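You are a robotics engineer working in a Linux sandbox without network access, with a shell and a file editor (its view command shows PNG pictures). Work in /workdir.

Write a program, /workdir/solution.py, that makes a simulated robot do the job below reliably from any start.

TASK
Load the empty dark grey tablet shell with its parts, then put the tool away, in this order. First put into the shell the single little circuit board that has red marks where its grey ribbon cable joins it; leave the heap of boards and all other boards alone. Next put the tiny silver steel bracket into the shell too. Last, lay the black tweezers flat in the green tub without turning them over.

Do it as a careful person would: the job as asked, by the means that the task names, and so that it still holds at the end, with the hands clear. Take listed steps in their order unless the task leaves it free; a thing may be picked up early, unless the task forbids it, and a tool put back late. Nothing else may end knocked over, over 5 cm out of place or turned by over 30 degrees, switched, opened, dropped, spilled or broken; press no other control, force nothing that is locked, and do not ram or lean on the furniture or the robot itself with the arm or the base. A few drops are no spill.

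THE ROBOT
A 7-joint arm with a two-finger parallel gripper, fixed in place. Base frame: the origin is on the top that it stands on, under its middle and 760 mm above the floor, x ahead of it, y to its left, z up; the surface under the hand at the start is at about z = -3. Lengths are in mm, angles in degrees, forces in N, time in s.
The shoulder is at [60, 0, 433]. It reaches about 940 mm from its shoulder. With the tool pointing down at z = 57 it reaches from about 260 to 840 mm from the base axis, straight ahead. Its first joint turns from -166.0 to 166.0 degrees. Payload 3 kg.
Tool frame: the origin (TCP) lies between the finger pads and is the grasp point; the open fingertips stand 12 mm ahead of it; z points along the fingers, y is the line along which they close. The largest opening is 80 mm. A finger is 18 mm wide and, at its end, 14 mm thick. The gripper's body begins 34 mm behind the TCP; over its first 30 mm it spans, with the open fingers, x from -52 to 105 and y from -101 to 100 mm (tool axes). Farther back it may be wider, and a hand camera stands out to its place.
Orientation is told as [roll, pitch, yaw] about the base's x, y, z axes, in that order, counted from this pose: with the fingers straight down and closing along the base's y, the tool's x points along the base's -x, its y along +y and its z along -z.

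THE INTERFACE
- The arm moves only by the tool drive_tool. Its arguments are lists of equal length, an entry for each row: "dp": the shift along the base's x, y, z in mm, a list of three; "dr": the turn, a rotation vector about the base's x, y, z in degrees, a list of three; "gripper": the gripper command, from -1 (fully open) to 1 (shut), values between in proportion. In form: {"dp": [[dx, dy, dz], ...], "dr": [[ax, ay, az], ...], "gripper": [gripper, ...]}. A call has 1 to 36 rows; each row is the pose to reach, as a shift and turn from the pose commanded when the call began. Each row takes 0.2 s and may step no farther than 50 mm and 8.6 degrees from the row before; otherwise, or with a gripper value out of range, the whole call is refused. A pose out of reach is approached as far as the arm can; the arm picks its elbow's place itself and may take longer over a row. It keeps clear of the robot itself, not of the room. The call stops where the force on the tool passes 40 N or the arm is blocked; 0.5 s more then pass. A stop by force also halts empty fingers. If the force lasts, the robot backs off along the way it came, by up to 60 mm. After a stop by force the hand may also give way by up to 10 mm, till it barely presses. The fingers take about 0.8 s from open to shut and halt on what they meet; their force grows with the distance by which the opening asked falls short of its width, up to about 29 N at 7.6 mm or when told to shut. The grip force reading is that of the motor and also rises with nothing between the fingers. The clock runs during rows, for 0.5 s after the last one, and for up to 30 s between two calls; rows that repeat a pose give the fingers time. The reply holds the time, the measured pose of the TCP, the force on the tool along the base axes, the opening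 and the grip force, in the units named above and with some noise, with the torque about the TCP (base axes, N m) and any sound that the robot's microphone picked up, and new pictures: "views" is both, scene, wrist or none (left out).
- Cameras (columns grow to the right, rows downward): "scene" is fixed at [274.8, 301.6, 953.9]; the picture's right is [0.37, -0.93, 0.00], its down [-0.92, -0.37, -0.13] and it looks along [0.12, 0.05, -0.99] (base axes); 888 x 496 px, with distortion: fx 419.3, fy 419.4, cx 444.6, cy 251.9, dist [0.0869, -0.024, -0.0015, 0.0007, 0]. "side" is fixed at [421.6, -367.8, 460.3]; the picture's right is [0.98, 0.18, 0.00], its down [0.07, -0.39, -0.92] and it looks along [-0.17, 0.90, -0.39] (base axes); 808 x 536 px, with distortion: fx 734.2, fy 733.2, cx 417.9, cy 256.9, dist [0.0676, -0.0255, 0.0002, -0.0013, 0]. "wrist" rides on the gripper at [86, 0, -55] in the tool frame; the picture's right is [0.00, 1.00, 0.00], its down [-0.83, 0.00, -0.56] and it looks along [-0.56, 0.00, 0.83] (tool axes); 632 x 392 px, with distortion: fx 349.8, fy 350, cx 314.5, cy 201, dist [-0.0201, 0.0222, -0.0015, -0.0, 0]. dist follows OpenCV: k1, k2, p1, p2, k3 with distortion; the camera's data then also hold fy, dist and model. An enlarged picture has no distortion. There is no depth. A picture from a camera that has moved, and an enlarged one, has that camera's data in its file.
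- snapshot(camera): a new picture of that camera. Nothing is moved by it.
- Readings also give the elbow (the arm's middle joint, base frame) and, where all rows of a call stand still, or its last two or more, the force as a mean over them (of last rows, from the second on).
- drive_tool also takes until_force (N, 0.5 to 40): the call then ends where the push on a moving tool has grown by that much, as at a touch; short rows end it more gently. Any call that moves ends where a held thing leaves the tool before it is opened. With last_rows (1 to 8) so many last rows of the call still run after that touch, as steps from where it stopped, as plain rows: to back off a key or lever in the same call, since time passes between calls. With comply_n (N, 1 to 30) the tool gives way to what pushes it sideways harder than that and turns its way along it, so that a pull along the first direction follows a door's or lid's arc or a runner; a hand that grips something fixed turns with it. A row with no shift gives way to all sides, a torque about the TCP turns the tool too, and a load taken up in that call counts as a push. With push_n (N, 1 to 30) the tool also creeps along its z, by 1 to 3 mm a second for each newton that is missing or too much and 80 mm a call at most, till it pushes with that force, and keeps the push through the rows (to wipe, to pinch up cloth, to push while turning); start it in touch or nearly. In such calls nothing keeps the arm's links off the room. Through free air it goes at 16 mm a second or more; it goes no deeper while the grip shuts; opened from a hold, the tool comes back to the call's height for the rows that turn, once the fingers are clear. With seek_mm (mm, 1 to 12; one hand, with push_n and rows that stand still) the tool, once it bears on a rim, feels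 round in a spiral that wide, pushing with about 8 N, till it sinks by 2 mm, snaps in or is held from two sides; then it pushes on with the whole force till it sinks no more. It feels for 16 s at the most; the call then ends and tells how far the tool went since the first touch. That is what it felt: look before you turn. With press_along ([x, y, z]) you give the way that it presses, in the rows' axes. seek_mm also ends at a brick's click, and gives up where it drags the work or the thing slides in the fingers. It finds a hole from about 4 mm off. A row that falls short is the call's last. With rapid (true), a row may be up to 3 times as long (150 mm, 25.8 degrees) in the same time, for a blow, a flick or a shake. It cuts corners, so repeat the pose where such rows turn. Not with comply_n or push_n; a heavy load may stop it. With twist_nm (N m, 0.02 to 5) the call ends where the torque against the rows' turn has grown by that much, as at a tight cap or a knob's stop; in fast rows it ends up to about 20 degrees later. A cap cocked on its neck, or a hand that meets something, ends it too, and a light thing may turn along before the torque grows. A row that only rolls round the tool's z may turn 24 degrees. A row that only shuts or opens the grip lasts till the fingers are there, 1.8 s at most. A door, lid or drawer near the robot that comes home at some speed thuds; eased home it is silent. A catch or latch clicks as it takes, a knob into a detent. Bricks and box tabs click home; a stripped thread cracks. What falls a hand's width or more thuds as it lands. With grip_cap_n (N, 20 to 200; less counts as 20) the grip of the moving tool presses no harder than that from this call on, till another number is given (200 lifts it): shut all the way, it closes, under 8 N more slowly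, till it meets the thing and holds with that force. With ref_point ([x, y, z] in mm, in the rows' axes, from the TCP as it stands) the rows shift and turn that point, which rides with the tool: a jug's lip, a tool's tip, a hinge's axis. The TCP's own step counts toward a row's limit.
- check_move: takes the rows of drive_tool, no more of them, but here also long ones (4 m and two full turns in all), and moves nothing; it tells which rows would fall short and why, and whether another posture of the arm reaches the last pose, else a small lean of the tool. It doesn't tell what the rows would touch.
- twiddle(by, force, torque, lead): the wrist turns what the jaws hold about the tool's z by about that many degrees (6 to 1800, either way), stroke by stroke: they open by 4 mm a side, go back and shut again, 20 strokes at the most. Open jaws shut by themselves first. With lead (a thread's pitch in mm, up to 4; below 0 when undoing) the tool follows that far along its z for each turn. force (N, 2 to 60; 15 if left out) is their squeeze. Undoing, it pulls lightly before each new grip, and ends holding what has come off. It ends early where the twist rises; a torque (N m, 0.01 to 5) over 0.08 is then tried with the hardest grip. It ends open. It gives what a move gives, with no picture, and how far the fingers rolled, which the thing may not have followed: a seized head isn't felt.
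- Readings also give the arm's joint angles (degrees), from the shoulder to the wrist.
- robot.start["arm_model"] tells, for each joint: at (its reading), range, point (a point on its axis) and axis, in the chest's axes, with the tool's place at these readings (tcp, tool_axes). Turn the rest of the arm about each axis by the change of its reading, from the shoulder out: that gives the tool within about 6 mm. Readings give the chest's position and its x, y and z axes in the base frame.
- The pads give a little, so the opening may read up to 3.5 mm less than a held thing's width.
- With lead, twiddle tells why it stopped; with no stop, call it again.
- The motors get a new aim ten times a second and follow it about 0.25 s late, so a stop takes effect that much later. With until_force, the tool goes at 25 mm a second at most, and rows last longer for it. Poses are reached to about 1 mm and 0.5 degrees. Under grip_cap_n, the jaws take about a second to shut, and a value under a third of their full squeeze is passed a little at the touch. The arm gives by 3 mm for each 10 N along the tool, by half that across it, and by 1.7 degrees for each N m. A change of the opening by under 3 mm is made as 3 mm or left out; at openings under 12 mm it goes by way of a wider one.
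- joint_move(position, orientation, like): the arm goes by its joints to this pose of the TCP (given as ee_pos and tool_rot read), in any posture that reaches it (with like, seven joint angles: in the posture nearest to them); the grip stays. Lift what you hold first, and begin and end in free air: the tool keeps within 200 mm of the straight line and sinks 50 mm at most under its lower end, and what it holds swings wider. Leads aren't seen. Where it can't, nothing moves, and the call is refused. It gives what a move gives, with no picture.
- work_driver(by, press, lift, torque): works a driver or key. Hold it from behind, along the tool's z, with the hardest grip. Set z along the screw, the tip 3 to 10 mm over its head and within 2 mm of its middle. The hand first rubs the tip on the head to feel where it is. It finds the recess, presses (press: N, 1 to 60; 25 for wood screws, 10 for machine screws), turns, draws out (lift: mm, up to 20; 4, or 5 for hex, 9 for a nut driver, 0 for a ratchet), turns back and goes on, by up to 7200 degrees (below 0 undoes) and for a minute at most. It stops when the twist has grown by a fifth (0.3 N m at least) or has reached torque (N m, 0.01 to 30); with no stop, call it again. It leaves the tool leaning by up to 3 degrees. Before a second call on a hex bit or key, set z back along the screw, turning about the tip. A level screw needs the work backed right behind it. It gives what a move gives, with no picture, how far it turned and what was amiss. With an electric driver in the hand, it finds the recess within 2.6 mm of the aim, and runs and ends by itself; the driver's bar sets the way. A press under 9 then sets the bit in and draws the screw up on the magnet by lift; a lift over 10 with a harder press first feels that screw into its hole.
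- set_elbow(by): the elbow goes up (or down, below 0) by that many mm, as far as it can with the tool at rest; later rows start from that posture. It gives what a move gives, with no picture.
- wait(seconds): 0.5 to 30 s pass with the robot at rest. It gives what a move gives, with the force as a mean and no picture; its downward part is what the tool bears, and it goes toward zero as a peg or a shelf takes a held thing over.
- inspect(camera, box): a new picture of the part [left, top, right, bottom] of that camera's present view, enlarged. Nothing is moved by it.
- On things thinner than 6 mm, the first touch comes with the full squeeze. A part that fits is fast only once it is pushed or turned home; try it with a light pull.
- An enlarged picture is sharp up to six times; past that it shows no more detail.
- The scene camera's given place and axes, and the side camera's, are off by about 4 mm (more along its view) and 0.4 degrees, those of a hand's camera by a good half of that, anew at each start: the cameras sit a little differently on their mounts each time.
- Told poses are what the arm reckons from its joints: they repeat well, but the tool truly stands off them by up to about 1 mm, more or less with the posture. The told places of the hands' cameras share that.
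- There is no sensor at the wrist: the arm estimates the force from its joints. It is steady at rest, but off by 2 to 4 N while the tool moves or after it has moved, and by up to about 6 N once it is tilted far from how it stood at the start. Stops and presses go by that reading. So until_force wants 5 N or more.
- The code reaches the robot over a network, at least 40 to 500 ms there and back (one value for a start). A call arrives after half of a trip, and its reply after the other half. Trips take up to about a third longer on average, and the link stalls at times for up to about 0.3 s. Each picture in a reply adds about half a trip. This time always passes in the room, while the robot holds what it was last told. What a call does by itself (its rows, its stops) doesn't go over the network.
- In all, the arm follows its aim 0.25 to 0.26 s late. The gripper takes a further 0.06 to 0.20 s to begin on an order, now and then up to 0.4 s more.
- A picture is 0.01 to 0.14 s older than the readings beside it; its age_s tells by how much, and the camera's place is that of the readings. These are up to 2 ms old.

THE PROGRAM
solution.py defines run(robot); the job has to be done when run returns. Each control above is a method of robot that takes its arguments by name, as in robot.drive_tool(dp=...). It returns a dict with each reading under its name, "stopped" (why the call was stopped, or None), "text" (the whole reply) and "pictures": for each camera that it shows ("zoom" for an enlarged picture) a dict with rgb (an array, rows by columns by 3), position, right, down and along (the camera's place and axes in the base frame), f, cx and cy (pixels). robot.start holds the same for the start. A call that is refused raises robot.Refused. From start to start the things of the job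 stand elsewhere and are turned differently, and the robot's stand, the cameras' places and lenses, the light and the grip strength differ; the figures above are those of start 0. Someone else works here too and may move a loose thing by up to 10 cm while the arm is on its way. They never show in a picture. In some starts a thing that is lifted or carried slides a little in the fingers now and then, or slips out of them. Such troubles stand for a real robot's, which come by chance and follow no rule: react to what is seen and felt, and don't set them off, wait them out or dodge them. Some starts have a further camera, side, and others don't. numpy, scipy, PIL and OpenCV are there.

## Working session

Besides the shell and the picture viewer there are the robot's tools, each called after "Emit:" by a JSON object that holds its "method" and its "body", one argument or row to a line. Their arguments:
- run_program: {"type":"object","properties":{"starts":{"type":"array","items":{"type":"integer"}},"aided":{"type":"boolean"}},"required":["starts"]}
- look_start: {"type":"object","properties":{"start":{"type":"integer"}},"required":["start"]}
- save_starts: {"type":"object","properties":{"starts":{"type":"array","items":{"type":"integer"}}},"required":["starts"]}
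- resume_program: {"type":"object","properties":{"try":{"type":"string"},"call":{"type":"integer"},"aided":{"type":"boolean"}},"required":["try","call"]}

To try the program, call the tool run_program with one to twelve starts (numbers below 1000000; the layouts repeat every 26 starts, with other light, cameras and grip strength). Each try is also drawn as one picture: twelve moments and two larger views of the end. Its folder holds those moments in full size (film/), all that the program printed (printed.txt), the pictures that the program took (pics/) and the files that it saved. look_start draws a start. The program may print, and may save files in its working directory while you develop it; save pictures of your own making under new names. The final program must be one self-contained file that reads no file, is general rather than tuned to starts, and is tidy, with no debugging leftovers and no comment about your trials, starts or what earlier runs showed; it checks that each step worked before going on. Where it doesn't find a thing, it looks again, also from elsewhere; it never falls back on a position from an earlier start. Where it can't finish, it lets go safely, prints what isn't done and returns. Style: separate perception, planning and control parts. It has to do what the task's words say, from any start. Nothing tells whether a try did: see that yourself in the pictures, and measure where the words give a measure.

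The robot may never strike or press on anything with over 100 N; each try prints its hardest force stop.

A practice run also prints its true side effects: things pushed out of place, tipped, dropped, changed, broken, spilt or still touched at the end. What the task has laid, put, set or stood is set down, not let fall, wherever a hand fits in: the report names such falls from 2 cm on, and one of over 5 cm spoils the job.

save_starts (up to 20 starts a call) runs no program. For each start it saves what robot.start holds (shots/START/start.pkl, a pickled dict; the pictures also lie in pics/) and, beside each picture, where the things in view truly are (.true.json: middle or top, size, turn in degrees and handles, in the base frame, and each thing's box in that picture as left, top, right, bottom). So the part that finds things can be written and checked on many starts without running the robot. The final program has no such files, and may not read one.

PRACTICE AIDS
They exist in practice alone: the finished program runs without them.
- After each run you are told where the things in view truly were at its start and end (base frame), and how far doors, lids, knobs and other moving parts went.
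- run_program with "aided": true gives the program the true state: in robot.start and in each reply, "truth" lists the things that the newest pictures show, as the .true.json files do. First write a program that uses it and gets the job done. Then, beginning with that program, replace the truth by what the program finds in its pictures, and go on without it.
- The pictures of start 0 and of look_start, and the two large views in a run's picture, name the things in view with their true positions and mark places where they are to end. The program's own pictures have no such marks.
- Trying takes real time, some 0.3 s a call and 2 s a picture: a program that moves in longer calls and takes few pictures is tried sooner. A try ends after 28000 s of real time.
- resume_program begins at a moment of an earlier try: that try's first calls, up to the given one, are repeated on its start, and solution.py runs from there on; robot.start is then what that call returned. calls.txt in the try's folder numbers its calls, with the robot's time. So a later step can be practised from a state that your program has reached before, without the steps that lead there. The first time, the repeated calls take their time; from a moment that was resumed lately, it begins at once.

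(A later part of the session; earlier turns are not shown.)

```bash
cd /workdir; cat src/22_bench.py src/30_plan.py
```

```text
STRAY = 130.0                 # how far from its last place a thing is looked for in one picture
IN_REACH = (280.0, 1100.0)    # distances from the robot's base
WORK_RADIUS = 450.0           # around the tub; farther off stand the tall trays
LANDMARKS = (TUB, SHELL, CONSOLE, SPONGE, SHAKER)       # those that are hardest to mistake come first
SUPPORTS = {BOARD: (SPONGE, SHELL), BRACKET: (SPONGE, SHELL), TWEEZERS: (TUB,)}


class Bench:
    """What is known of the bench: the latest sighting of each kind of thing."""

    def __init__(self, overview):
        self.known, self.dropped = {}, set()
        self.middle, self.radius = overview.aim(), 700.0
        self.survey(overview, [TUB])
        if TUB in self.known:
            self.middle, self.radius = self.known[TUB].xy, WORK_RADIUS
        self.survey(overview, [SHELL, CONSOLE, SPONGE, TWEEZERS])

    def others(self, kind):
        return [thing for thing in self.known.values() if thing.kind != kind]

    def guess(self, kind):
        """The thing as last seen. Small parts not seen yet are first looked for on the sponge."""
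        if kind in (BOARD, BRACKET) and kind not in self.known and SPONGE in self.known:
            return replace(self.known[SPONGE], kind=kind, z=FLOOR[SPONGE])
        return self.known.get(kind, Thing(kind, self.middle, 0.0))

    def support(self, thing):
        """The landmark on or in which the thing lies, or None. Only a surer landmark can bear another."""
        kinds, margin = (LANDMARKS, 3) if thing.kind in PARTS else (LANDMARKS[:LANDMARKS.index(thing.kind)], 20)
        below = (self.known[kind] for kind in kinds if kind in self.known)
        return next((landmark for landmark in below if landmark.covers(thing.xy, margin)), None)

    def matches(self, picture, pattern, middle, radius):
        """Convincing fits of a pattern within a radius of a spot, on the bench or on a support; best first."""
        def resting_on(support):
            return lambda thing: (self.support(thing) is support and distance(thing.xy, self.middle) < self.radius
                                  and IN_REACH[0] < np.linalg.norm(thing.xy) < IN_REACH[1])

        found = sightings(picture, pattern, middle, radius, 0.0, resting_on(None))
        for support in self.known.values():
            if support.kind in SUPPORTS.get(pattern.kind, ()) and distance(support.xy, middle) < radius:
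                extent = np.hypot(*SIZE[support.kind][:2]) / 2
                on_top = sightings(picture, pattern, support.xy, extent, FLOOR[support.kind], resting_on(support))
                for thing in on_top:
                    plain = np.all(np.abs(support.to_own(thing.xy)) < np.add(FLAT[support.kind], 4))
                    found.append(replace(thing, score=thing.score + plain * PLAIN_GROUND_BONUS))
        return best_first(thing for thing in found if thing.score >= pattern.enough)

    def candidates(self, picture, kind, middle, radius):
        """What may be the thing, best first. Only one that has fallen is taken to lie overturned."""
        if kind == BRACKET and BOARD in self.known:
            for part in board_hulls(self.known[BOARD]):
                picture.hide(part)
        found = self.matches(picture, PATTERNS[kind], middle, radius)
        if not found and kind in self.dropped and kind in OVERTURNED:
            found = self.matches(picture, OVERTURNED[kind], middle, radius)
        return found

    def spot(self, picture, kind, middle, radius):
        """Notes and returns the best sighting, if there is one. A landmark that it belies is forgotten."""
        found = self.candidates(picture, kind, middle, radius)
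        if not found:
            return None
        self.known[kind] = found[0]
        self.known = {name: thing for name, thing in self.known.items() if name in PARTS or not self.support(thing)}
        return found[0]

    def survey(self, overview, kinds):
        """Takes from a picture of the whole bench those things that it shows better than earlier ones."""
        for kind in kinds:
            found = self.candidates(overview, kind, self.middle, self.radius)
            if found and found[0].score > self.guess(kind).score:
                self.known[kind] = found[0]

    def update(self, picture, wanted):
        """Looks for a thing around its expected place, and renews what is known of its neighbours."""
        def due(last):
            if last.kind in (BOARD, BRACKET):
                return wanted.kind in (BOARD, BRACKET) and distance(last.xy, wanted.xy) < STRAY
            return last.score > 0 and distance(last.xy, wanted.xy) < 170 and picture.frames(last)

        found = None
        for kind in dict.fromkeys([TUB, SHELL, SPONGE, BOARD, BRACKET, wanted.kind]):
            last = self.guess(kind)
            if kind == wanted.kind:
                found = self.spot(picture, kind, wanted.xy, STRAY)
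            elif due(last):
                self.spot(picture, kind, last.xy, STRAY / 2 if kind in PARTS else STRAY)
        if found and found.kind in PARTS:
            self.spot(picture, SHAKER, found.xy, 2 * STRAY)
        return found

    def shift(self, slid, by):
        """Notes that a thing was slid along, with whatever lies on it."""
        for thing in [slid, *(other for other in self.others(slid.kind) if other.rides_on(slid))]:
            self.known[thing.kind] = replace(thing, xy=thing.xy + by)

    def lose(self, kind, xy):
        """Notes that a part fell out of the fingers above this spot."""
        self.known[kind] = replace(self.known[kind], xy=xy, z=0.0)
        self.dropped.add(kind)




# ======================================================================================
# Planning
# ======================================================================================

SHOULDER = np.array([60.0, 0.0, 433.0])
WRIST_BEHIND, WRIST_ASIDE = 207.0, 88.0       # the wrist's centre as seen from the TCP
EASY_STRETCH, FULL_STRETCH = 700.0, 717.0     # from the shoulder to the wrist's centre
NEAREST, EASY_RADIUS = 290.0, 740.0           # of the TCP from the first joint's axis
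WRIST_MIDDLE, WRIST_SWING = 45.0, 150.0       # the hand's yaw, counted from straight outwards
TIP, FINGER_HALF, FINGER_THICKNESS = 12.0, 9.0, 14.0
EMPTY = 0.5                                   # an opening below this holds nothing
RELEASE_GAP = 5.0
CARRY_HEIGHT, LITTER_HEIGHT = 40.0, 12.0      # of a carried thing's underside; of unnoticed things
MOST_FALL = {BOARD: 14.0, BRACKET: 8.0, TWEEZERS: 5.0, SPONGE: 2.0, TUB: 2.0}
MOST_ROLL = {BOARD: 20.0, BRACKET: 20.0, TWEEZERS: 4.0, SPONGE: 0.0, TUB: 0.0}
MOST_HAUL = {TWEEZERS: 120.0, SPONGE: 40.0, TUB: 40.0}
HAUL_GRIP_HEIGHT = 20.0                       # of the fingertips, on the sponge's or the tub's side
AWKWARD = 12.0                                # the cost from which on a grasp is a poor one


@dataclass(frozen=True)
class Hold:
    """A way to pinch a thing, in its own axes. The tips have to come within `bite` of its foot."""
    spot: tuple
    yaw: float
    width: float
    gap: float
    bite: float
    cost: float

    @property
    def opening(self):
        return self.width + 2 * self.gap

    def fits(self, width):
        """Whether fingers that stopped at this opening have the thing as planned."""
        return max(EMPTY, self.width - 4) < width < self.width + 5


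@dataclass(frozen=True, eq=False)
class Grasp:
    """The hand's pose with the thing between its fingers, where it is taken or set down."""
    thing: Thing
    hold: Hold
    pose: Pose
    cost: float

    def following(self, thing):
        """The same grasp for a slightly different sighting of the thing."""
        turn = wrap(thing.yaw - self.thing.yaw, 180)
        xy = thing.xy + spin(turn) @ (self.pose.at[:2] - self.thing.xy)
        pose = replace(self.pose, at=np.append(xy, self.pose.at[2]), yaw=self.pose.yaw + turn)
        return replace(self, thing=replace(self.thing, xy=thing.xy, yaw=self.thing.yaw + turn), pose=pose)


def azimuth(at):
    return np.degrees(np.arctan2(at[..., 1] - SHOULDER[1], at[..., 0] - SHOULDER[0]))


def wrist_turn(at, yaw):
    """The hand's yaw relative to the arm, counted from the middle of the last joint's range."""
    return wrap(yaw - azimuth(at) - WRIST_MIDDLE)


def stretch(at, up):
    """Distance from the shoulder to the wrist's centre for a hand whose own z points along `up`."""
    arm = at + WRIST_BEHIND * up - SHOULDER
    along = np.sum(arm * up, axis=-1)
    return np.hypot(along, np.sqrt(np.sum(arm * arm, axis=-1) - along ** 2) - WRIST_ASIDE)


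def reach_cost(at, yaw, up):
    """For many poses at once: zero for a comfortable one, infinite for one the arm can't take."""
    length, swing = stretch(at, up), np.abs(wrist_turn(at, yaw))
    too_near = np.linalg.norm(at[:, :2] - SHOULDER[:2], axis=1) < NEAREST
    cost = 0.025 * np.maximum(0, length - EASY_STRETCH) ** 2 + 0.02 * np.maximum(0, swing - 100)
    return np.where((length > FULL_STRETCH) | (swing > WRIST_SWING) | too_near, np.inf, cost)


def blocks(thing):
    """The thing as upright blocks: x, y, yaw, half length, half width, corner radius, top."""
    length, width, height = SIZE[thing.kind]
    a, b = length / 2, width / 2
    if thing.kind in (SHELL, TUB):
        end, side = (20, 5) if thing.kind == SHELL else (2, 2)
        parts = [(s * (a - end), 0, end, b, 0, height) for s in (-1, 1)]
        parts += [(0, s * (b - side), a, side, 0, height) for s in (-1, 1)]
    else:
        parts = [(0, 0, a, b, {SHAKER: a, SPONGE: 7}.get(thing.kind, 0), height)]
    if thing.kind == BOARD:
        parts.append((a + RIBBON_LENGTH / 2, 0, RIBBON_LENGTH / 2, RIBBON_WIDTH / 2, 0, height))
    if thing.kind == CONSOLE:
        parts.append((*STOP_BUTTON, 32, 32, 32, 105))
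    return [(*thing.to_base(p[:2]), thing.yaw, *p[2:5], thing.z + p[5]) for p in parts]


def obstacles(things, above):
    """The blocks of these things, and of the robot's plinth, that rise above a height."""
    found = [b for thing in things for b in blocks(thing) if b[-1] > above + 1]
    return np.array(found + [(0, 0, 0, 170, 170, 0, 105)], float)


def beside(points, solid):
    """Level distance from each point to each block; below zero over or in it."""
    dx, dy = points[..., 0, None] - solid[:, 0], points[..., 1, None] - solid[:, 1]
    c, s = np.cos(np.radians(solid[:, 2])), np.sin(np.radians(solid[:, 2]))
    radius = solid[:, 5]
    u = np.abs(c * dx + s * dy) - solid[:, 3] + radius
    v = np.abs(c * dy - s * dx) - solid[:, 4] + radius
    return np.hypot(np.maximum(u, 0), np.maximum(v, 0)) + np.minimum(np.maximum(u, v), 0) - radius


def clearance(points, solid):
    """Least distance between a set of points and the blocks; below zero where they overlap."""
    return np.maximum(beside(points, solid), points[..., 2, None] - solid[:, 6]).min(axis=(-2, -1))


def finger_points(width, opening):
    """Points, in hand axes, on the space that the fingers sweep between two openings."""
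    across = np.linspace(width / 2, opening / 2 + FINGER_THICKNESS, 8)
    one = np.vstack([grid(np.linspace(-FINGER_HALF, FINGER_HALF, 5), across, [-TIP]),
                     grid([-FINGER_HALF, FINGER_HALF], across[-1:], [0, 9]),
                     grid([-10, 0, 10], [across[-1] + 6], [15]),
                     grid([-11, 0, 11], [across[-1] + 12], [22])])
    return np.vstack([one, one * [1, -1, 1]])


BODY_POINTS = np.vstack([
    grid([-21, 0, 21], np.linspace(-101, 101, 35), [34]),
    grid([-32, 32], np.linspace(-101, 101, 15), [85]),
    grid([54], [-20, 0, 20], [58]),
    grid([-84, -97], [-15, 0, 15], [44]),
    grid([-72, -113], [-15, 0, 15], [60]),
])


def hand_cost(pose, fingers, solid):
    """Grows as the hand nears an obstacle; infinite where it would touch one."""
    turn = pose.turn
    tips = clearance(turn.apply(fingers) + pose.at, solid)
    body = turn.apply(BODY_POINTS) + pose.at
    room = min(clearance(body, solid), body[:, 2].min())
    if tips < 0.5 or room < 4:
        return np.inf
    return 8.0 / tips ** 1.5 + 60.0 / room ** 1.5


def holds(thing):
    """The ways to pinch a thing, each with a cost that tells how far it is from the ideal."""
    bite = 3.3 if thing.z == FLOOR[SPONGE] else 0.5
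    if thing.kind == BOARD:
        ways = [Hold((x, 0), 0, 44, gap, bite, (x - 2) ** 2 / 40 + extra)
                for x in (2, 5, 8, 11, -2, -5, -8, -11) for gap, extra in ((6, 0), (4, 0.5), (2.5, 2))]
        ways += [Hold((0, y), 90 + skew, 26, gap + abs(skew) / 6, bite,
                      3 + 0.4 * abs(abs(y) - 15) + extra + abs(skew) / 1.5)
                 for y in (-17, -15.5, -13, 13, 15.5, 17) for gap, extra in ((5, 0), (2.5, 2))
                 for skew in (0, -6, 6, -12, 12)]
    elif thing.kind == BRACKET:
        ways = [Hold((0, y), 90 + skew, 26, gap + abs(skew) / 20, bite, y * y / 10 + extra + skew ** 2 / 50)
                for y in (0, -2, 2, -4, 4, -6.5, 6.5) for gap, extra in ((5, 0), (2.5, 2))
                for skew in (0, -14, 14, -28, 28) if abs(y) + abs(skew) / 5 < 7]
    elif thing.kind == SPONGE:
        ways = [Hold((x, 0), 0, 67, 6, 7, abs(x) / 20) for x in range(-36, 37, 6)]
    elif thing.kind == TUB:
        ways = [Hold((x, y), 0, 2, 7, 0.5, abs(x) / 40) for x in range(-72, 73, 12) for y in (-49, 49)]
        ways += [Hold((x, y), 90, 2, 7, 0.5, abs(y) / 40) for x in (-94, 94) for y in range(-26, 27, 13)]
    else:
        ways = [Hold((x, 0), skew, 4, gap + abs(skew) / 5, 5.0 if x < 30 else 3.6,
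                     (x + 5) ** 2 / 400 + extra + abs(skew) / 2)
                for x in (-5, -15, 5, -25, 15, -35, 25, -45, 34, -52)
                for gap, extra in ((8, 0), (4.5, 1.5)) for skew in (0, -6, 6, -12, 12)]
    return [replace(way, yaw=way.yaw + flip) for way in ways for flip in (0, 180)]


def hand_turns(yaw, pitch, roll):
    """Rotation matrices of the hand for arrays of angles."""
    angles = np.column_stack(np.broadcast_arrays(roll, pitch, yaw))
    return Rotation.from_euler("xyz", angles, degrees=True).as_matrix()


def pinch_point(pitch):
    """Where on the pads, in hand axes, a thing is taken: towards their lower edge if they lean."""
    return np.column_stack(np.broadcast_arrays(np.clip(pitch / 3.2, -8, 8), 0.0, -TIP))


def grasp_options(thing, ways, others, misses=()):
    """Yields workable grasps of the thing, each with a floor under its own and all later costs.

    Grasps like those that missed cost more. A thing that lies on a rim may also be taken at that height."""
    solid, levels = obstacles(others, thing.z), [thing.z]
    if clearance(thing.underside(), solid) < -3:
        levels.append(max(thing.z, SIZE[SHELL][2] + 2))
    pitch, roll = grid(np.arange(-40, 41, 4), np.arange(-12, 13, 4)).T
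    options = []
    for hold, level in itertools.product(ways, levels):
        spot, yaw = thing.to_base(hold.spot), thing.yaw + hold.yaw
        turns = hand_turns(yaw, pitch, roll)
        at = np.append(spot, 0) - np.einsum("nij,nj->ni", turns, pinch_point(pitch))
        at[:, 2] = level - (turns[:, 2] @ finger_points(hold.width, hold.opening).T).min(axis=1)
        cost = hold.cost + 0.12 * np.abs(pitch) + 0.5 * np.abs(roll) + reach_cost(at, yaw, turns[:, :, 2])
        cost += 15 * sum(distance(miss.at[:2], spot) < 12 and abs(wrap(miss.yaw - yaw, 180)) < 25 for miss in misses)
        even = (hold.width + hold.gap + FINGER_THICKNESS) * np.abs(turns[:, 2, 1]) <= hold.bite
        options += [Grasp(thing, hold, Pose(at[i], yaw, pitch[i], roll[i]), cost[i])
                    for i in np.flatnonzero(even & np.isfinite(cost))]
    for grasp in sorted(options, key=lambda option: option.cost):
        crowding = hand_cost(grasp.pose, finger_points(grasp.hold.width, grasp.hold.opening), solid)
        if np.isfinite(crowding):
            yield grasp.cost, replace(grasp, cost=grasp.cost + crowding)


def ribbon_end(board):
    return board.to_base([SIZE[BOARD][0] / 2 + RIBBON_LENGTH, 0])


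def lies_in(thing, home):
    """Whether the thing is wholly within its home and off the rim."""
    return home.covers(thing.outline(), -3) and (thing.kind != BOARD or home.covers(ribbon_end(thing)))


def berths(kind, home, others):
    """Places on the floor of `home` with room for a thing of this kind: (cost, thing), best first."""
    spots = grid(np.arange(-56, 57, 7), np.arange(-49, 50, 7), np.arange(0, 360, 10))
    turns = spin(spots[:, 2]).transpose(2, 1, 0)

    def laid(points):
        return np.atleast_2d(points) @ turns + spots[:, None, :2]

    sample = Thing(kind, np.zeros(2), 0.0)
    margins = (FLAT[home.kind] - np.abs(laid(sample.outline()))).min(axis=(1, 2))
    if kind == BOARD:
        margins = np.minimum(margins, (SHELL_INSIDE - np.abs(laid(ribbon_end(sample)))).min(axis=(1, 2)))
    undersides = laid(grid(np.linspace(-0.5, 0.5, 9), [-0.5, 0, 0.5]) * SIZE[kind][:2])
    undersides = np.insert(home.to_base(undersides), 2, FLOOR[home.kind], axis=2)
    margins = np.minimum(margins, clearance(undersides, obstacles(others, FLOOR[home.kind])) - 6)
    costs = np.hypot(spots[:, 0], spots[:, 1]) / 40 + 20 / (np.abs(margins) + 4)
    order = [i for i in np.argsort(costs) if margins[i] >= 0]
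    return [(costs[i], Thing(kind, home.to_base(spots[i, :2]), home.yaw + spots[i, 2], FLOOR[home.kind]))
            for i in order[:150] + order[150::1 + len(order) // 700]]


def in_hand(grasp, points):
    """Points given in the held thing's axes, in those of the hand. The pads square up what they pinch."""
    turn = hand_turns(90 * round(grasp.hold.yaw / 90), grasp.pose.pitch, 0)[0]
    return (points - np.append(grasp.hold.spot, 0)) @ turn + pinch_point(grasp.pose.pitch)


def hanging(grasp):
    """The underside of a lifted thing in hand axes. A ribbon droops, and so do tweezers held off centre."""
    kind, spot = grasp.thing.kind, grasp.hold.spot[0]
    points = grid(np.linspace(-0.5, 0.5, 9), [-0.5, 0.5], [0]) * SIZE[kind]
    if kind == BOARD:
        x = np.arange(20, 141, 12)
        points = np.vstack([points, np.column_stack([x, 0 * x, np.interp(x, [13, 75, 135], [0, -26, -60])])])
    if kind == TWEEZERS:
        slope = np.interp(spot, [-60, -25, -5, 25], [-0.2, 0, 0, 0.45])
        points[:, 2] = np.minimum(0, slope * (points[:, 0] - spot))
    return in_hand(grasp, points)


def plan_release(grasp, places, others):
    """The best way to set the held thing down at one of the places, or None."""
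    if not places:
        return None
    kind, hold, floor = grasp.thing.kind, grasp.hold, places[0][1].z
    held = in_hand(grasp, grid([-0.5, 0.5], [-0.5, 0.5], [0]) * SIZE[kind])
    fingers = finger_points(hold.width, hold.width + 2 * RELEASE_GAP)

    tilt, roll = grid(np.arange(-20, 21, 4), np.arange(-20, 21, 4)).T
    leans = hand_turns(0, grasp.pose.pitch + tilt, roll)
    middle = leans @ held.mean(axis=0)
    lowest = (leans[:, 2] @ np.vstack([held, fingers]).T).min(axis=1)
    fall = middle[:, 2] - lowest
    allowed = np.flatnonzero((fall <= MOST_FALL[kind]) & (np.abs(roll) <= MOST_ROLL[kind]))

    place, lean = grid(range(len(places)), allowed).astype(int).T
    yaw = np.array([thing.yaw for _, thing in places])[place] + 90 * round(hold.yaw / 90)
    xy = np.array([thing.xy for _, thing in places])[place]
    at = np.column_stack([xy - np.einsum("ijn,nj->ni", spin(yaw), middle[lean, :2]), floor - lowest[lean]])
    up = np.column_stack([np.einsum("ijn,nj->ni", spin(yaw), leans[lean, :2, 2]), leans[lean, 2, 2]])
    twist = np.abs(wrist_turn(at, yaw) - wrist_turn(grasp.pose.at, grasp.pose.yaw))
    costs = (np.array([cost for cost, _ in places])[place] + reach_cost(at, yaw, up) + twist / 200
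             + (0.6 * fall + 0.1 * np.hypot(tilt, roll))[lean])

    solid = obstacles(others, floor)
    best, limit = None, np.inf
    for i in np.argsort(costs)[:400]:
        if costs[i] >= limit:
            break
        pose = Pose(at[i], yaw[i], grasp.pose.pitch + tilt[lean[i]], roll[lean[i]])
        cost = costs[i] + hand_cost(pose, fingers, solid)
        if cost < limit:
            best, limit = Grasp(places[place[i]][1], hold, pose, cost), cost
    return best


def plan_transfer(thing, places, others, misses=()):
    """The grasp that is best for taking the thing and setting it down at one of the places, or None."""
    best, limit, releases = None, np.inf, {}
    for least, grasp in grasp_options(thing, holds(thing), others, misses) if places else ():
        if least + places[0][0] >= limit or len(releases) > 80:
            break
        key = (round(grasp.hold.yaw / 90), grasp.pose.pitch, *np.round(np.array(grasp.hold.spot) / 10))
        if key not in releases:
            releases[key] = plan_release(grasp, places, others)
        if releases[key] and grasp.cost + releases[key].cost < limit:
            best, limit = grasp, grasp.cost + releases[key].cost
    return best


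def slides_freely(grasp, release, others):
    """Whether the hand stays clear of these things all the way from the one pose to the other."""
    fingers, solid = finger_points(grasp.hold.width, grasp.hold.width), obstacles(others, grasp.thing.z)
    return all(np.isfinite(hand_cost(pose, fingers, solid)) for pose in plan_path(grasp.pose, release.pose, 4))


def plan_swing(tweezers, others):
    """A stroke of the shut fingers that swings the tips of far tweezers towards the robot; or None.

    The hand can then lean along them, which reaches farther than leaning across them. The tail is never
    pushed, since it is too narrow to keep them upright."""
    inward = azimuth(tweezers.xy) + 180
    angle = wrap(tweezers.yaw - inward)
    if distance(tweezers.xy, SHOULDER[:2]) < EASY_RADIUS or not 35 < abs(angle) < 100:
        return None
    side, pivot = np.sign(angle), tweezers.xy - 10 * spin(inward + angle)[:, 0]
    start, end = (pivot + spin(inward + turn) @ (57, side * gap) + spin(inward) @ (0, side * FINGER_THICKNESS)
                  for turn, gap in ((angle, 13), (side * 8, 3)))
    swung = replace(tweezers, yaw=tweezers.yaw - angle + side * 8)
    ways = [Hold(tuple(tweezers.to_own(start)), inward - tweezers.yaw + flip, 0, 0, 0.5, 0) for flip in (0, 180)]
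    for _, grasp in grasp_options(tweezers, ways, others):
        release = replace(grasp, thing=swung, pose=grasp.pose.shifted([*(end - start), 0]))
        if slides_freely(grasp, release, others) and clearance(swung.underside(), obstacles(others, 0)) > 3:
            return grasp, release
    return None


def plan_haul(thing, others):
    """Grasp and release that slide a thing, with what rides on it, nearer and into the open; or None."""
    if thing.kind not in PARTS and distance(thing.xy, SHOULDER[:2]) < EASY_RADIUS:
        return None
    around = [other for other in others if not other.rides_on(thing)]
    solid = obstacles(around, thing.z)
    tightest = min(6.0, clearance(thing.underside(), solid) - 0.5)
    gripped, places = thing if thing.kind in PARTS else replace(thing, z=HAUL_GRIP_HEIGHT), []
    for bearing in azimuth(thing.xy) + np.arange(105, 256, 15):
        for length in np.arange(8, MOST_HAUL[thing.kind] + 1, 8):
            there = replace(thing, xy=thing.xy + length * spin(bearing)[:, 0])
            room = clearance(there.underside(), solid)
            if room < tightest:
                break
            cost = max(0.0, distance(there.xy, SHOULDER[:2]) - EASY_RADIUS) / 3 + 60 / (abs(room) + 10)
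            places.append((cost + length / 100, replace(there, z=gripped.z)))
    places.sort(key=lambda place: place[0])
    for _, grasp in itertools.islice(grasp_options(gripped, holds(thing), others), 20):
        release = plan_release(grasp, places, around)
        if release and slides_freely(grasp, release, around):
            return grasp, release
    return None


SLIDES = {TWEEZERS: (plan_swing, plan_haul), SPONGE: (plan_haul,), TUB: (plan_haul,)}


def plan_sweep(first, middle):
    """Spots from which views cover the bench around its middle, those near `first` first."""
    spots = [first + step for step in grid(range(-3, 4), range(-3, 4)) * 230]
    near = [xy for xy in spots if distance(xy, middle) < 430 and 330 < np.linalg.norm(xy) < 980]
    return sorted(near, key=lambda xy: distance(xy, first))


def plan_view(thing, height, quarter_turns):
    """A reachable pose at this height whose camera shows the thing over one of its corners."""
    spot = np.append(thing.xy, thing.z)
    back = 0.55 * (height - thing.z + 55) - 86
    outward = azimuth(spot)
    swing = wrap(thing.yaw + 45 - outward, 90) + 90 * quarter_turns - WRIST_MIDDLE
    yaw = outward + WRIST_MIDDLE + np.clip(swing, 10 - WRIST_SWING, WRIST_SWING - 10)
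    at = np.array([*(spot[:2] - back * spin(yaw)[:, 0]), height])
    radial = np.array([*spin(azimuth(at))[:, 0], 0.0])
    at += radial * max(0.0, NEAREST + 10 - np.linalg.norm(at[:2] - SHOULDER[:2]))
    upright = Rotation.from_euler("z", yaw, degrees=True)
    for step in itertools.count():
        lean = Rotation.from_rotvec(np.cross(radial, [0, 0, 1]) * min(2 * step, 24), degrees=True)
        place = spot + lean.apply(at - spot) - radial * 10 * max(0, step - 12)
        if stretch(place, lean.apply([0, 0, 1])) <= EASY_STRETCH:
            roll, pitch, yaw = (lean * upright).as_euler("xyz", degrees=True)
            return Pose(place, yaw, pitch, roll)


def plan_path(start, goal, step):
    """Poses from start to goal that swing round the base and keep the wrist within its range."""
    def polar(pose):
        swing = wrist_turn(pose.at, pose.yaw)
        lean = spin(swing) @ (pose.roll, pose.pitch)
        return np.array([distance(pose.at[:2], SHOULDER[:2]), azimuth(pose.at), pose.at[2], swing, *lean])

    first, change = polar(start), polar(goal) - polar(start)
    arc = np.radians(change[1]) * (first[0] + max(change[0], 0))
    length = np.linalg.norm([change[0], arc, change[2]])
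    angle = abs(change[1] + change[3]) + np.hypot(change[4], change[5])
    count = int(max(length / step, angle / np.clip(step / 2, 4, 7))) + 1
    shares = np.ones(count) if count < 3 or step < 5 else np.r_[0.33, 0.67, np.ones(count - 2), 0.67, 0.33]
    path = []
    for share in np.cumsum(shares) / shares.sum():
        radius, bearing, z, swing, *lean = first + share * change
        roll, pitch = spin(-swing) @ lean
        xy = SHOULDER[:2] + radius * spin(bearing)[:, 0]
        path.append(Pose(np.array([*xy, z]), bearing + WRIST_MIDDLE + swing, pitch, roll))
    return path


def skim(path, load, hand, solid):
    """The path, leant and raised just enough to be in reach and clear."""
    points = np.vstack([load, hand])

    def heights(pose, leans):
        turns = hand_turns(pose.yaw, *leans.T)
        placed = points @ turns.transpose(0, 2, 1) + np.append(pose.at[:2], 0)
        tops = np.where(beside(placed, solid) < 9, solid[:, 6], LITTER_HEIGHT).max(axis=2)
        z = np.maximum((tops + 5 - placed[..., 2]).max(axis=1), CARRY_HEIGHT + TIP)
        return z, stretch(np.column_stack([np.tile(pose.at[:2], (len(z), 1)), z]), turns[:, :, 2])

    changes, chosen = grid(np.arange(-30, 31, 5), np.arange(-30, 31, 5)), []
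    for pose in path:
        leans = changes + (pose.pitch, pose.roll)
        z, length = heights(pose, leans)
        cost = z + (changes ** 2).sum(axis=1) / 60 + 30 * np.maximum(length - FULL_STRETCH + 3, 0)
        chosen.append(leans[cost.argmin()])
    leans = ndimage.uniform_filter1d(np.array(chosen), 3, axis=0, mode="nearest")
    z = ndimage.maximum_filter1d([heights(pose, lean[None])[0][0] for pose, lean in zip(path, leans)], 3)
    z = np.minimum(np.maximum.accumulate(z), np.maximum.accumulate(z[::-1])[::-1])
    return [Pose(np.append(pose.at[:2], height), pose.yaw, *lean) for pose, height, lean in zip(path, z, leans)]


def plan_carry(start, grasp, release, others):
    """Poses that take the held thing to above its place, kept low so that it can never fall far."""
    start, goal = start.at_height(0), release.pose.at_height(0)
    hand = np.vstack([finger_points(grasp.hold.width, grasp.hold.width)[::3], BODY_POINTS[::3]])
    ways = []
    for via in (start, replace(goal, at=start.at), replace(start, at=goal.at)):
        if abs(wrist_turn(via.at, via.yaw)) <= WRIST_SWING + 5:
            path = plan_path(start, via, 15) + plan_path(via, goal, 15)
            ways.append(skim(path, hanging(grasp), hand, obstacles(others, 0)))

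    def risk(way):
        excess = np.array([pose.at[2] for pose in way]) - CARRY_HEIGHT - TIP
        arriving = np.array([distance(pose.at[:2], goal.at[:2]) < 140 for pose in way])
        return np.sum(3 + excess * (1 + 4 * arriving))

    return min(ways, key=risk)
```

```bash
cd /workdir; cat src/40_control.py src/50_job.py; python3 dev/story.py 37 2>&1 | sed -n 3,5p
```

```text
# ======================================================================================
# Control
# ======================================================================================

FULLY_OPEN = 80.0
MAX_ROWS = 36
ELBOW_DRIFT = 20.0                            # of the third joint
BRISK, CAREFUL, GENTLE, SLOW, CREEP = 40.0, 22.0, 8.0, 5.0, 0.6      # mm for each row
TOUCH_FORCE, GUARD_FORCE, HAUL_FORCE = 5.5, 9.0, 15.0
FIRM_GRIP = 17.0
OVERSHOOT = 14.0                              # how far below the expected ground it is felt for
SHELL_GAP = 2.0                               # how far above the shell's floor a part is let go
SPONGE_DEPTH, SPONGE_FORCE = 4.5, 12.0        # the tips dent the sponge, for a deep grip


class Mishap(Exception):
    """A step went wrong in a way that calls for a fresh look and another attempt."""


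class Impasse(Exception):
    """A step can't be done."""


class Arm:
    """Moves the hand and the fingers and keeps the newest readings."""

    def __init__(self, robot):
        self.robot = robot
        self.reading = robot.start
        self.opening = FULLY_OPEN

    @property
    def pose(self):
        roll, pitch, yaw = self.reading["tool_rot"]
        return Pose(np.array(self.reading["ee_pos"], float), yaw, pitch, roll)

    @property
    def width(self):
        return self.reading["width"]

    @property
    def joints(self):
        return np.array(self.reading["joint angles"], float)

    def _drive(self, poses, openings, **options):
        """Runs the rows; returns why they were stopped, or None."""
        now = self.pose
        try:
            self.reading = self.robot.drive_tool(
                dp=[(pose.at - now.at).tolist() for pose in poses],
                dr=[(pose.turn * now.turn.inv()).as_rotvec(degrees=True).tolist() for pose in poses],
                gripper=[float(1 - 2 * opening / FULLY_OPEN) for opening in openings], **options)
        except self.robot.Refused as refusal:
            raise Mishap(f"a move was refused ({refusal})") from refusal
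        return self.reading["stopped"]

    def _follow(self, goals, step, **options):
        path = []
        for goal in goals:
            path += plan_path(path[-1] if path else self.pose, goal, step)
        for first in range(0, len(path), MAX_ROWS):
            rows = path[first:first + MAX_ROWS]
            stopped = self._drive(rows, [self.opening] * len(rows), **options)
            if stopped and "left the tool" in stopped:
                raise Mishap("it slipped")
            if stopped:
                return stopped
        return None

    def limber_up(self):
        """Turns the last joint to the middle of its range and rights the elbow, whatever the first posture."""
        pose, turn = self.pose, self.joints[6] + WRIST_MIDDLE
        rows = [replace(pose, yaw=pose.yaw + share * turn) for share in np.linspace(0, 1, 2 + int(abs(turn) / 7))]
        self._drive(rows, [self.opening] * len(rows))
        self.right_elbow()

    def right_elbow(self):
        """Brings an elbow that has drifted aside back up, so that no joint runs into its stop."""
        if abs(self.joints[2]) < ELBOW_DRIFT:
            return
        with contextlib.suppress(self.robot.Refused):
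            self.reading = self.robot.set_elbow(by=200)
            like = [azimuth(self.pose.at), *(self.joints[1:] * [np.cos(np.radians(self.joints[2])), 0, 1, 0, 1, 1])]
            self.reading = self.robot.joint_move(
                position=self.reading["ee_pos"], orientation=self.reading["tool_rot"], like=list(map(float, like)))

    def move(self, *goals, step=BRISK):
        """Goes through the poses in free air."""
        stopped = self._follow(goals, step)
        if stopped:
            raise Mishap(stopped)

    def check_at(self, pose, tolerance=6.0):
        if distance(self.pose.at, pose.at) > tolerance:
            raise Mishap("the arm fell short")

    def travel(self, goal, height, step=BRISK):
        """Goes to the pose, crossing over no lower than the height."""
        now = self.pose
        way = [pose.at_height(height) for pose in (now, goal) if pose.at[2] < height - 2]
        self.move(*way, goal, step=step)

    def feel(self, goal, step, force):
        """Goes towards the pose until something is touched; tells whether the move ended early."""
        return self._follow([goal], step, until_force=force) is not None

    def work_fingers(self, gently_to, then, contact):
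        """Moves the fingers in small steps to one opening, then on to another.

        A hand that leans sideways rises or sinks with them, until they meet the thing at the opening
        `contact`, so that its lower finger stays at one height."""
        count = max(1, int(abs(gently_to - self.width) / 3.2))
        steps = np.clip([*np.linspace(self.width, gently_to, count + 1)[1:], then, then, then], 0, FULLY_OPEN)
        rise = (np.maximum(steps, contact) - max(self.width, contact)) / 2
        rise *= abs(np.sin(np.radians(self.pose.roll)))
        self.opening = then
        poses = [self.pose.raised(by) for by in rise]
        if self._drive(poses, steps):
            self._drive(poses[-3:], steps[-3:])

    def pinch(self, grasp):
        """Comes down around the thing and shuts the fingers on it."""
        thing, pose, width, self.opening = grasp.thing, grasp.pose, grasp.hold.width, grasp.hold.opening
        self.move(pose.raised(45), pose.raised(42), step=CAREFUL)
        self.check_at(pose.raised(42))
        if self.feel(pose.raised(4), SLOW, GUARD_FORCE):
            raise Mishap("something is in the fingers' way")
        if thing.kind not in PARTS:
            self.move(pose, step=SLOW)
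        elif thing.z == FLOOR[SPONGE]:
            self.move(pose.raised(0.3), step=SLOW)
            self.work_fingers(width + 2.5, width + 2.5, width)
            self.feel(pose.raised(-SPONGE_DEPTH), 1.5, SPONGE_FORCE)
        else:
            self.feel(pose.raised(-OVERSHOOT), CREEP, TOUCH_FORCE)
            self.move(self.pose.raised(0.5))
        self.work_fingers(width - 3, width - 7 if thing.kind == SPONGE else 0, width)
        if thing.kind in PARTS and self.width > EMPTY and self.reading["grasp_force"] < FIRM_GRIP:
            self.work_fingers(self.width + 6, 0, FULLY_OPEN)

    def haul(self, grasp, release):
        """Slides the pinched thing over the bench and lets go of it."""
        try:
            self.feel(release.pose.raised(self.pose.at[2] - grasp.pose.at[2] + 1), SLOW, HAUL_FORCE)
        finally:
            self.unhand(grasp.hold)

    def still_holds(self):
        self.reading = self.robot.wait(seconds=1)
        return self.width > EMPTY

    def lower(self, release):
        """Brings the held thing down to the ground. The light shell is not pressed on, lest it slide."""
        pose, in_shell = release.pose, release.thing.z == FLOOR[SHELL]
        if self.width <= EMPTY:
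            raise Mishap("it slipped")
        if self.feel(pose.raised(6), SLOW, GUARD_FORCE) and self.pose.at[2] > pose.at[2] + 25:
            raise Mishap("something is in the way")
        if self.feel(pose.raised(SHELL_GAP if in_shell else -OVERSHOOT), CREEP, TOUCH_FORCE):
            self.move(self.pose.raised(1))

    def unhand(self, hold):
        """Opens the fingers a little and draws them up off the thing."""
        opening = hold.width + 2 * RELEASE_GAP
        self.work_fingers(opening, opening, hold.width)
        self.move(self.pose.raised(15), step=SLOW)
        self.move(self.pose.raised(35), step=CAREFUL)
        self.opening = FULLY_OPEN


class Eyes:
    """Takes pictures and frees them of each camera's tint and of the wrist camera's mounting error."""

    def __init__(self, robot, arm):
        self.robot, self.arm = robot, arm
        wrist = robot.start["pictures"]["wrist"]
        self.cast = colour_cast(wrist["rgb"])
        self.mount_error = find_mount_error(wrist, arm.pose, arm.width)

    def overview(self):
        data = self.robot.snapshot(camera="scene")["pictures"]["scene"]
        return Picture(data, colour_cast(data["rgb"]))

    def look(self):
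        pose = self.arm.pose
        data = self.robot.snapshot(camera="wrist")["pictures"]["wrist"]
        picture = Picture(data, self.cast, pose.turn.apply(self.mount_error))
        for finger in on_fingers(FINGER_HULL, pose, self.arm.width):
            picture.hide(finger)
        return picture


# ======================================================================================
# The job
# ======================================================================================

STEPS = ((BOARD, SHELL), (BRACKET, SHELL), (TWEEZERS, TUB))
ATTEMPTS = 12
HOVER, CLEAR_HEIGHT, WIDE_HEIGHT, SURVEY_HEIGHT = 75.0, 135.0, 220.0, 270.0


class Job:
    """Looks, plans and acts, one attempt at a time."""

    def __init__(self, robot):
        self.arm = Arm(robot)
        self.eyes = Eyes(robot, self.arm)
        self.bench = Bench(self.eyes.overview())
        self.held, self.misses, self.hauled = None, [], set()
        self.tweezers_toppled = False

    def view(self, thing, height, quarter_turns=0):
        pose = plan_view(thing, height, quarter_turns)
        self.arm.travel(pose, min(height, WIDE_HEIGHT))
        if thing.score > 0:                     # a mere sweep makes do with any pose
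            self.arm.check_at(pose, STRAY)
        if height >= WIDE_HEIGHT:
            self.arm.right_elbow()
        return self.eyes.look()

    def leads(self, kind):
        """Where the thing may be: its last place, then whatever looks like it in a sweep of the bench."""
        last = self.bench.guess(kind)
        if last.score > 0:
            yield last
        for xy in plan_sweep(last.xy, self.bench.middle):
            picture = self.view(Thing(kind, xy, 0.0), SURVEY_HEIGHT)
            if kind in (BOARD, BRACKET):
                self.bench.spot(picture, SPONGE, xy, 2 * STRAY)
            yield from self.bench.candidates(picture, kind, xy, 2 * STRAY)[:2]

    def locate(self, kind, first_side=0):
        """Finds the thing and measures its place from near by, looking from up to three sides."""
        height = CLEAR_HEIGHT if kind in PARTS else WIDE_HEIGHT
        for lead in self.leads(kind):
            for quarter_turns in np.roll((0, 1, -1), -first_side):
                thing = self.bench.update(self.view(lead, height, quarter_turns), lead)
                if thing and distance(thing.xy, lead.xy) < 45:
                    return thing
                lead = thing or lead
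        raise Impasse(f"no sight of the {kind}")

    def approach(self, grasp):
        """Hovers over the thing. For a part, a last look makes sure that it is still there and trims the grasp."""
        planned = grasp.thing
        self.arm.travel(grasp.pose.raised(HOVER), CLEAR_HEIGHT)
        seen = planned.kind in PARTS and self.bench.spot(self.eyes.look(), planned.kind, planned.xy, STRAY)
        if not seen:
            return grasp
        if planned.kind == TWEEZERS:            # from straight above, their thin ends can't be made out
            seen = replace(seen, xy=seen.to_base([seen.to_own(planned.xy)[0], 0]))
        if seen.shift_from(planned) > 8:
            raise Mishap("it has moved")
        return grasp.following(seen)

    def haul(self, thing):
        """Slides a thing into better reach if that can be done, in each way once at most."""
        for planner in SLIDES.get(thing.kind, ()):
            plan = None if (thing.kind, planner) in self.hauled else planner(thing, self.bench.others(thing.kind))
            if plan:
                grasp, release = self.approach(plan[0]), plan[1]
                self.arm.pinch(grasp)
                self.hauled.add((thing.kind, planner))
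                self.bench.shift(thing, release.thing.xy - thing.xy)
                self.arm.haul(grasp, release)
                return True
        return False

    def take(self, part, container):
        """Pinches the part or, for want of a good grasp, slides something into better reach instead."""
        arm, others = self.arm, self.bench.others(part.kind)
        grasp = plan_transfer(part, berths(part.kind, container, others), others, self.misses)
        if grasp is None:
            if not (self.haul(self.bench.support(part) or part) or self.haul(container)):
                self.hauled = {haul for haul in self.hauled if haul[0] != part.kind}
                raise Mishap("there is no way to take it")
        elif grasp.cost <= AWKWARD or not self.haul(part):
            grasp = self.approach(grasp)
            self.misses.append(grasp.pose)
            arm.pinch(grasp)
            if not grasp.hold.fits(arm.width):
                arm.unhand(grasp.hold)
                raise Mishap("the fingers missed it")
            self.held, self.misses = grasp, []
            if part.kind == TWEEZERS:           # upright ones are squeezed shut
                self.tweezers_toppled = arm.width > grasp.hold.width

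    def deliver(self, home):
        """Carries the held thing to its home and sets it down there."""
        grasp, arm = self.held, self.arm
        kind = grasp.thing.kind
        others = self.bench.others(kind)
        release = plan_release(grasp, berths(kind, self.bench.known[home], others), others)
        if release is None:
            self.put_back()
            raise Mishap(f"the {home} can't be reached with this grip")
        self.carry(release)
        picture = self.eyes.look()
        picture.hide(arm.pose.turn.apply(hanging(grasp)) + arm.pose.at)
        if not shows_floor(picture, release.thing, home):
            raise Mishap(f"the {home} has moved")
        self.set_down(release)

    def carry(self, release):
        path = plan_carry(self.arm.pose, self.held, release, self.bench.others(release.thing.kind))
        self.arm.move(self.arm.pose.raised(9), step=SLOW)
        self.arm.move(*path, step=GENTLE if release.thing.kind == TWEEZERS else CAREFUL)
        self.arm.check_at(path[-1])

    def set_down(self, release):
        self.arm.lower(release)
        self.held, self.bench.known[release.thing.kind] = None, replace(release.thing, score=1.0)
        self.arm.unhand(release.hold)

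    def put_back(self):
        if self.held:
            self.carry(self.held)
            self.set_down(self.held)

    def take_stock(self):
        """After a mishap: notes where a thing that is no longer in the fingers was lost."""
        if self.held and not self.arm.still_holds():
            lost, self.held = self.held, None
            self.bench.lose(lost.thing.kind, self.arm.pose.at[:2])
            self.arm.unhand(lost.hold)

    def put(self, kind, home):
        """Works until the thing is seen lying in its home; if it can't be made to lie neatly, then just within."""
        if kind == TWEEZERS:                    # the arm may have hidden their side of the bench before
            self.bench.survey(self.eyes.overview(), [CONSOLE, TWEEZERS])
        mishaps = 0
        for attempts_left in range(ATTEMPTS, 0, -1):
            try:
                self.take_stock()
                container = self.locate(home)
                if not self.held:
                    part = self.locate(kind, mishaps)
                    if lies_in(part, container) or (attempts_left < 3 and container.covers(part.xy, -12)):
                        return
                    self.take(part, container)
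                if self.held:
                    self.deliver(home)
            except Mishap as mishap:
                mishaps += 1
                print(f"Another attempt for the {kind}: {mishap}")
        raise Impasse(f"too many attempts for the {kind}")

    def withdraw(self):
        if self.held:
            self.arm.feel(self.arm.pose.at_height(0), SLOW, TOUCH_FORCE)
            self.arm.unhand(self.held.hold)
        self.arm.move(self.arm.pose.at_height(WIDE_HEIGHT))

    def finish(self):
        """Leaves the hand empty and clear of everything."""
        for step in (self.take_stock, self.put_back, self.take_stock, self.withdraw):
            with contextlib.suppress(Mishap):
                step()


def run(robot):
    job, done = Job(robot), set()
    try:
        job.arm.limber_up()
        for step in STEPS + STEPS[:-1]:         # the second round checks that the earlier steps still hold
            done.discard(step)
            job.put(*step)
            done.add(step)
    except (Impasse, Mishap) as trouble:
        print(f"Stopping: {trouble}.")
    job.finish()
    if job.tweezers_toppled:
        print("The tweezers have fallen onto their side.")
        done.discard((TWEEZERS, TUB))
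    for kind, home in STEPS:
        print(f"{'Done' if (kind, home) in done else 'NOT DONE'}: {kind} into the {home}.")
037_start93 bo#8=1.26/1 bo#10=1.25/1 w42.8@30 [INJECT board 14 33] [it slipped] {z32 t0} bo#27=1.23/1 bo#29=1.24/1 w23.9@29 {z3 t0} bo#47=1.26/2 {z0 t0} br#51=.62/1 [there is no way to take it] br#55- br#57- br#59=.65/2 [there is no way to take it] br#63- br#65=.66/2 [there is no way to take it] br#69=.64/2 [there is no way to take it] br#73- br#75- br#77=.63/2 [there is no way to take it] br#81- br#83=.65/2 [there is no way to take it] br#87=.65/2 [there is no way to take it] br#91- br#93- br#95=.64/2 [there is no way to take it] br#99- br#101=.69/2 [there is no way to take it] br#105=.67/2 [there is no way to take it] br#109- br#111- br#113=.65/2 [there is no way to take it] br#117- br#119=.64/2 [there is no way to take it] [Stopping: too many attempts for the bracket.] [NOT DONE: bracket into the shell.] [NOT DONE]
037_start94 bo#8=1.17/2 bo#10=1.21/2 w43.2@29 [INJECT board 14 31] [it slipped] {z0 t0} bo#27=1.13/2 bo#29=1.10/2 w0.0@3 [the fingers missed it] {z0 t0} bo#41=.84/2 bo#43=.95/1 w0.0@2 [the fingers missed it] bo#55=1.08/2 bo#57=1.09/2 w24.0@1 [it slipped] {z0 t39} bo#72=.71/8 bo#74=1.06/5 [it has moved] bo#78=.97/7 bo#80=1.09/6 w44.0@0 {z3 t0} bo#97=.95/2 {z32 t0} br#103=1.05/1 br#105=.97/1 w25.4@29 [INJECT bracket 12 24] [it slipped] {z0 t0} br#122=.89/2 br#124=.66/1 w0.0@3 [the fingers missed it] br#136=.60/2 br#138=.56/1 <STOP 143> w0.0@3 [the fingers missed it] {z0 t16} br#153=.88/2 br#155=.74/1 w0.0@2 [the fingers missed it] {z0 t0} br#169=.81/2 br#171=.70/1 w25.2@0 {z5 t0} br#188=.97/2 tw#195=.96/4 tw#197=.92/3 tw#199=.67/3 w1.4@0 {z2 t1} tw#217=1.05/3 bo#221=1.17/2 br#225=1.01/1 [Done]
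037_start95 bo#6=1.10/1 bo#8=1.22/1 w42.9@29 [INJECT board 18 33] [it slipped] {z0 t14} bo#27=1.06/2 bo#29=.98/2 <shell by 17> w23.8@10 [the fingers missed it] {z0 t26} bo#41=.77/5 bo#43=.94/4 [it has moved] bo#49=.63/4 bo#51=.83/2 w23.8@3 [it slipped] {z3 t0} bo#69=1.23/2 bo#71=1.24/1 bo#73=1.22/0 w42.9@4 [it slipped] {z3 t0} bo#90=1.19/1 bo#92=1.21/0 w42.9@3 [it slipped] {z3 t0} bo#109=1.05/1 br#113=1.00/1 br#115=1.02/0 w25.1@30 [INJECT bracket 10 20] [it slipped] {z1 t5} br#134- br#136- br#138- br#140- br#142- br#144- br#146- br#148- br#152- br#154- br#158- br#160- [Stopping: no sight of the bracket.] [NOT DONE: bracket into the shell.] [NOT DONE]
```

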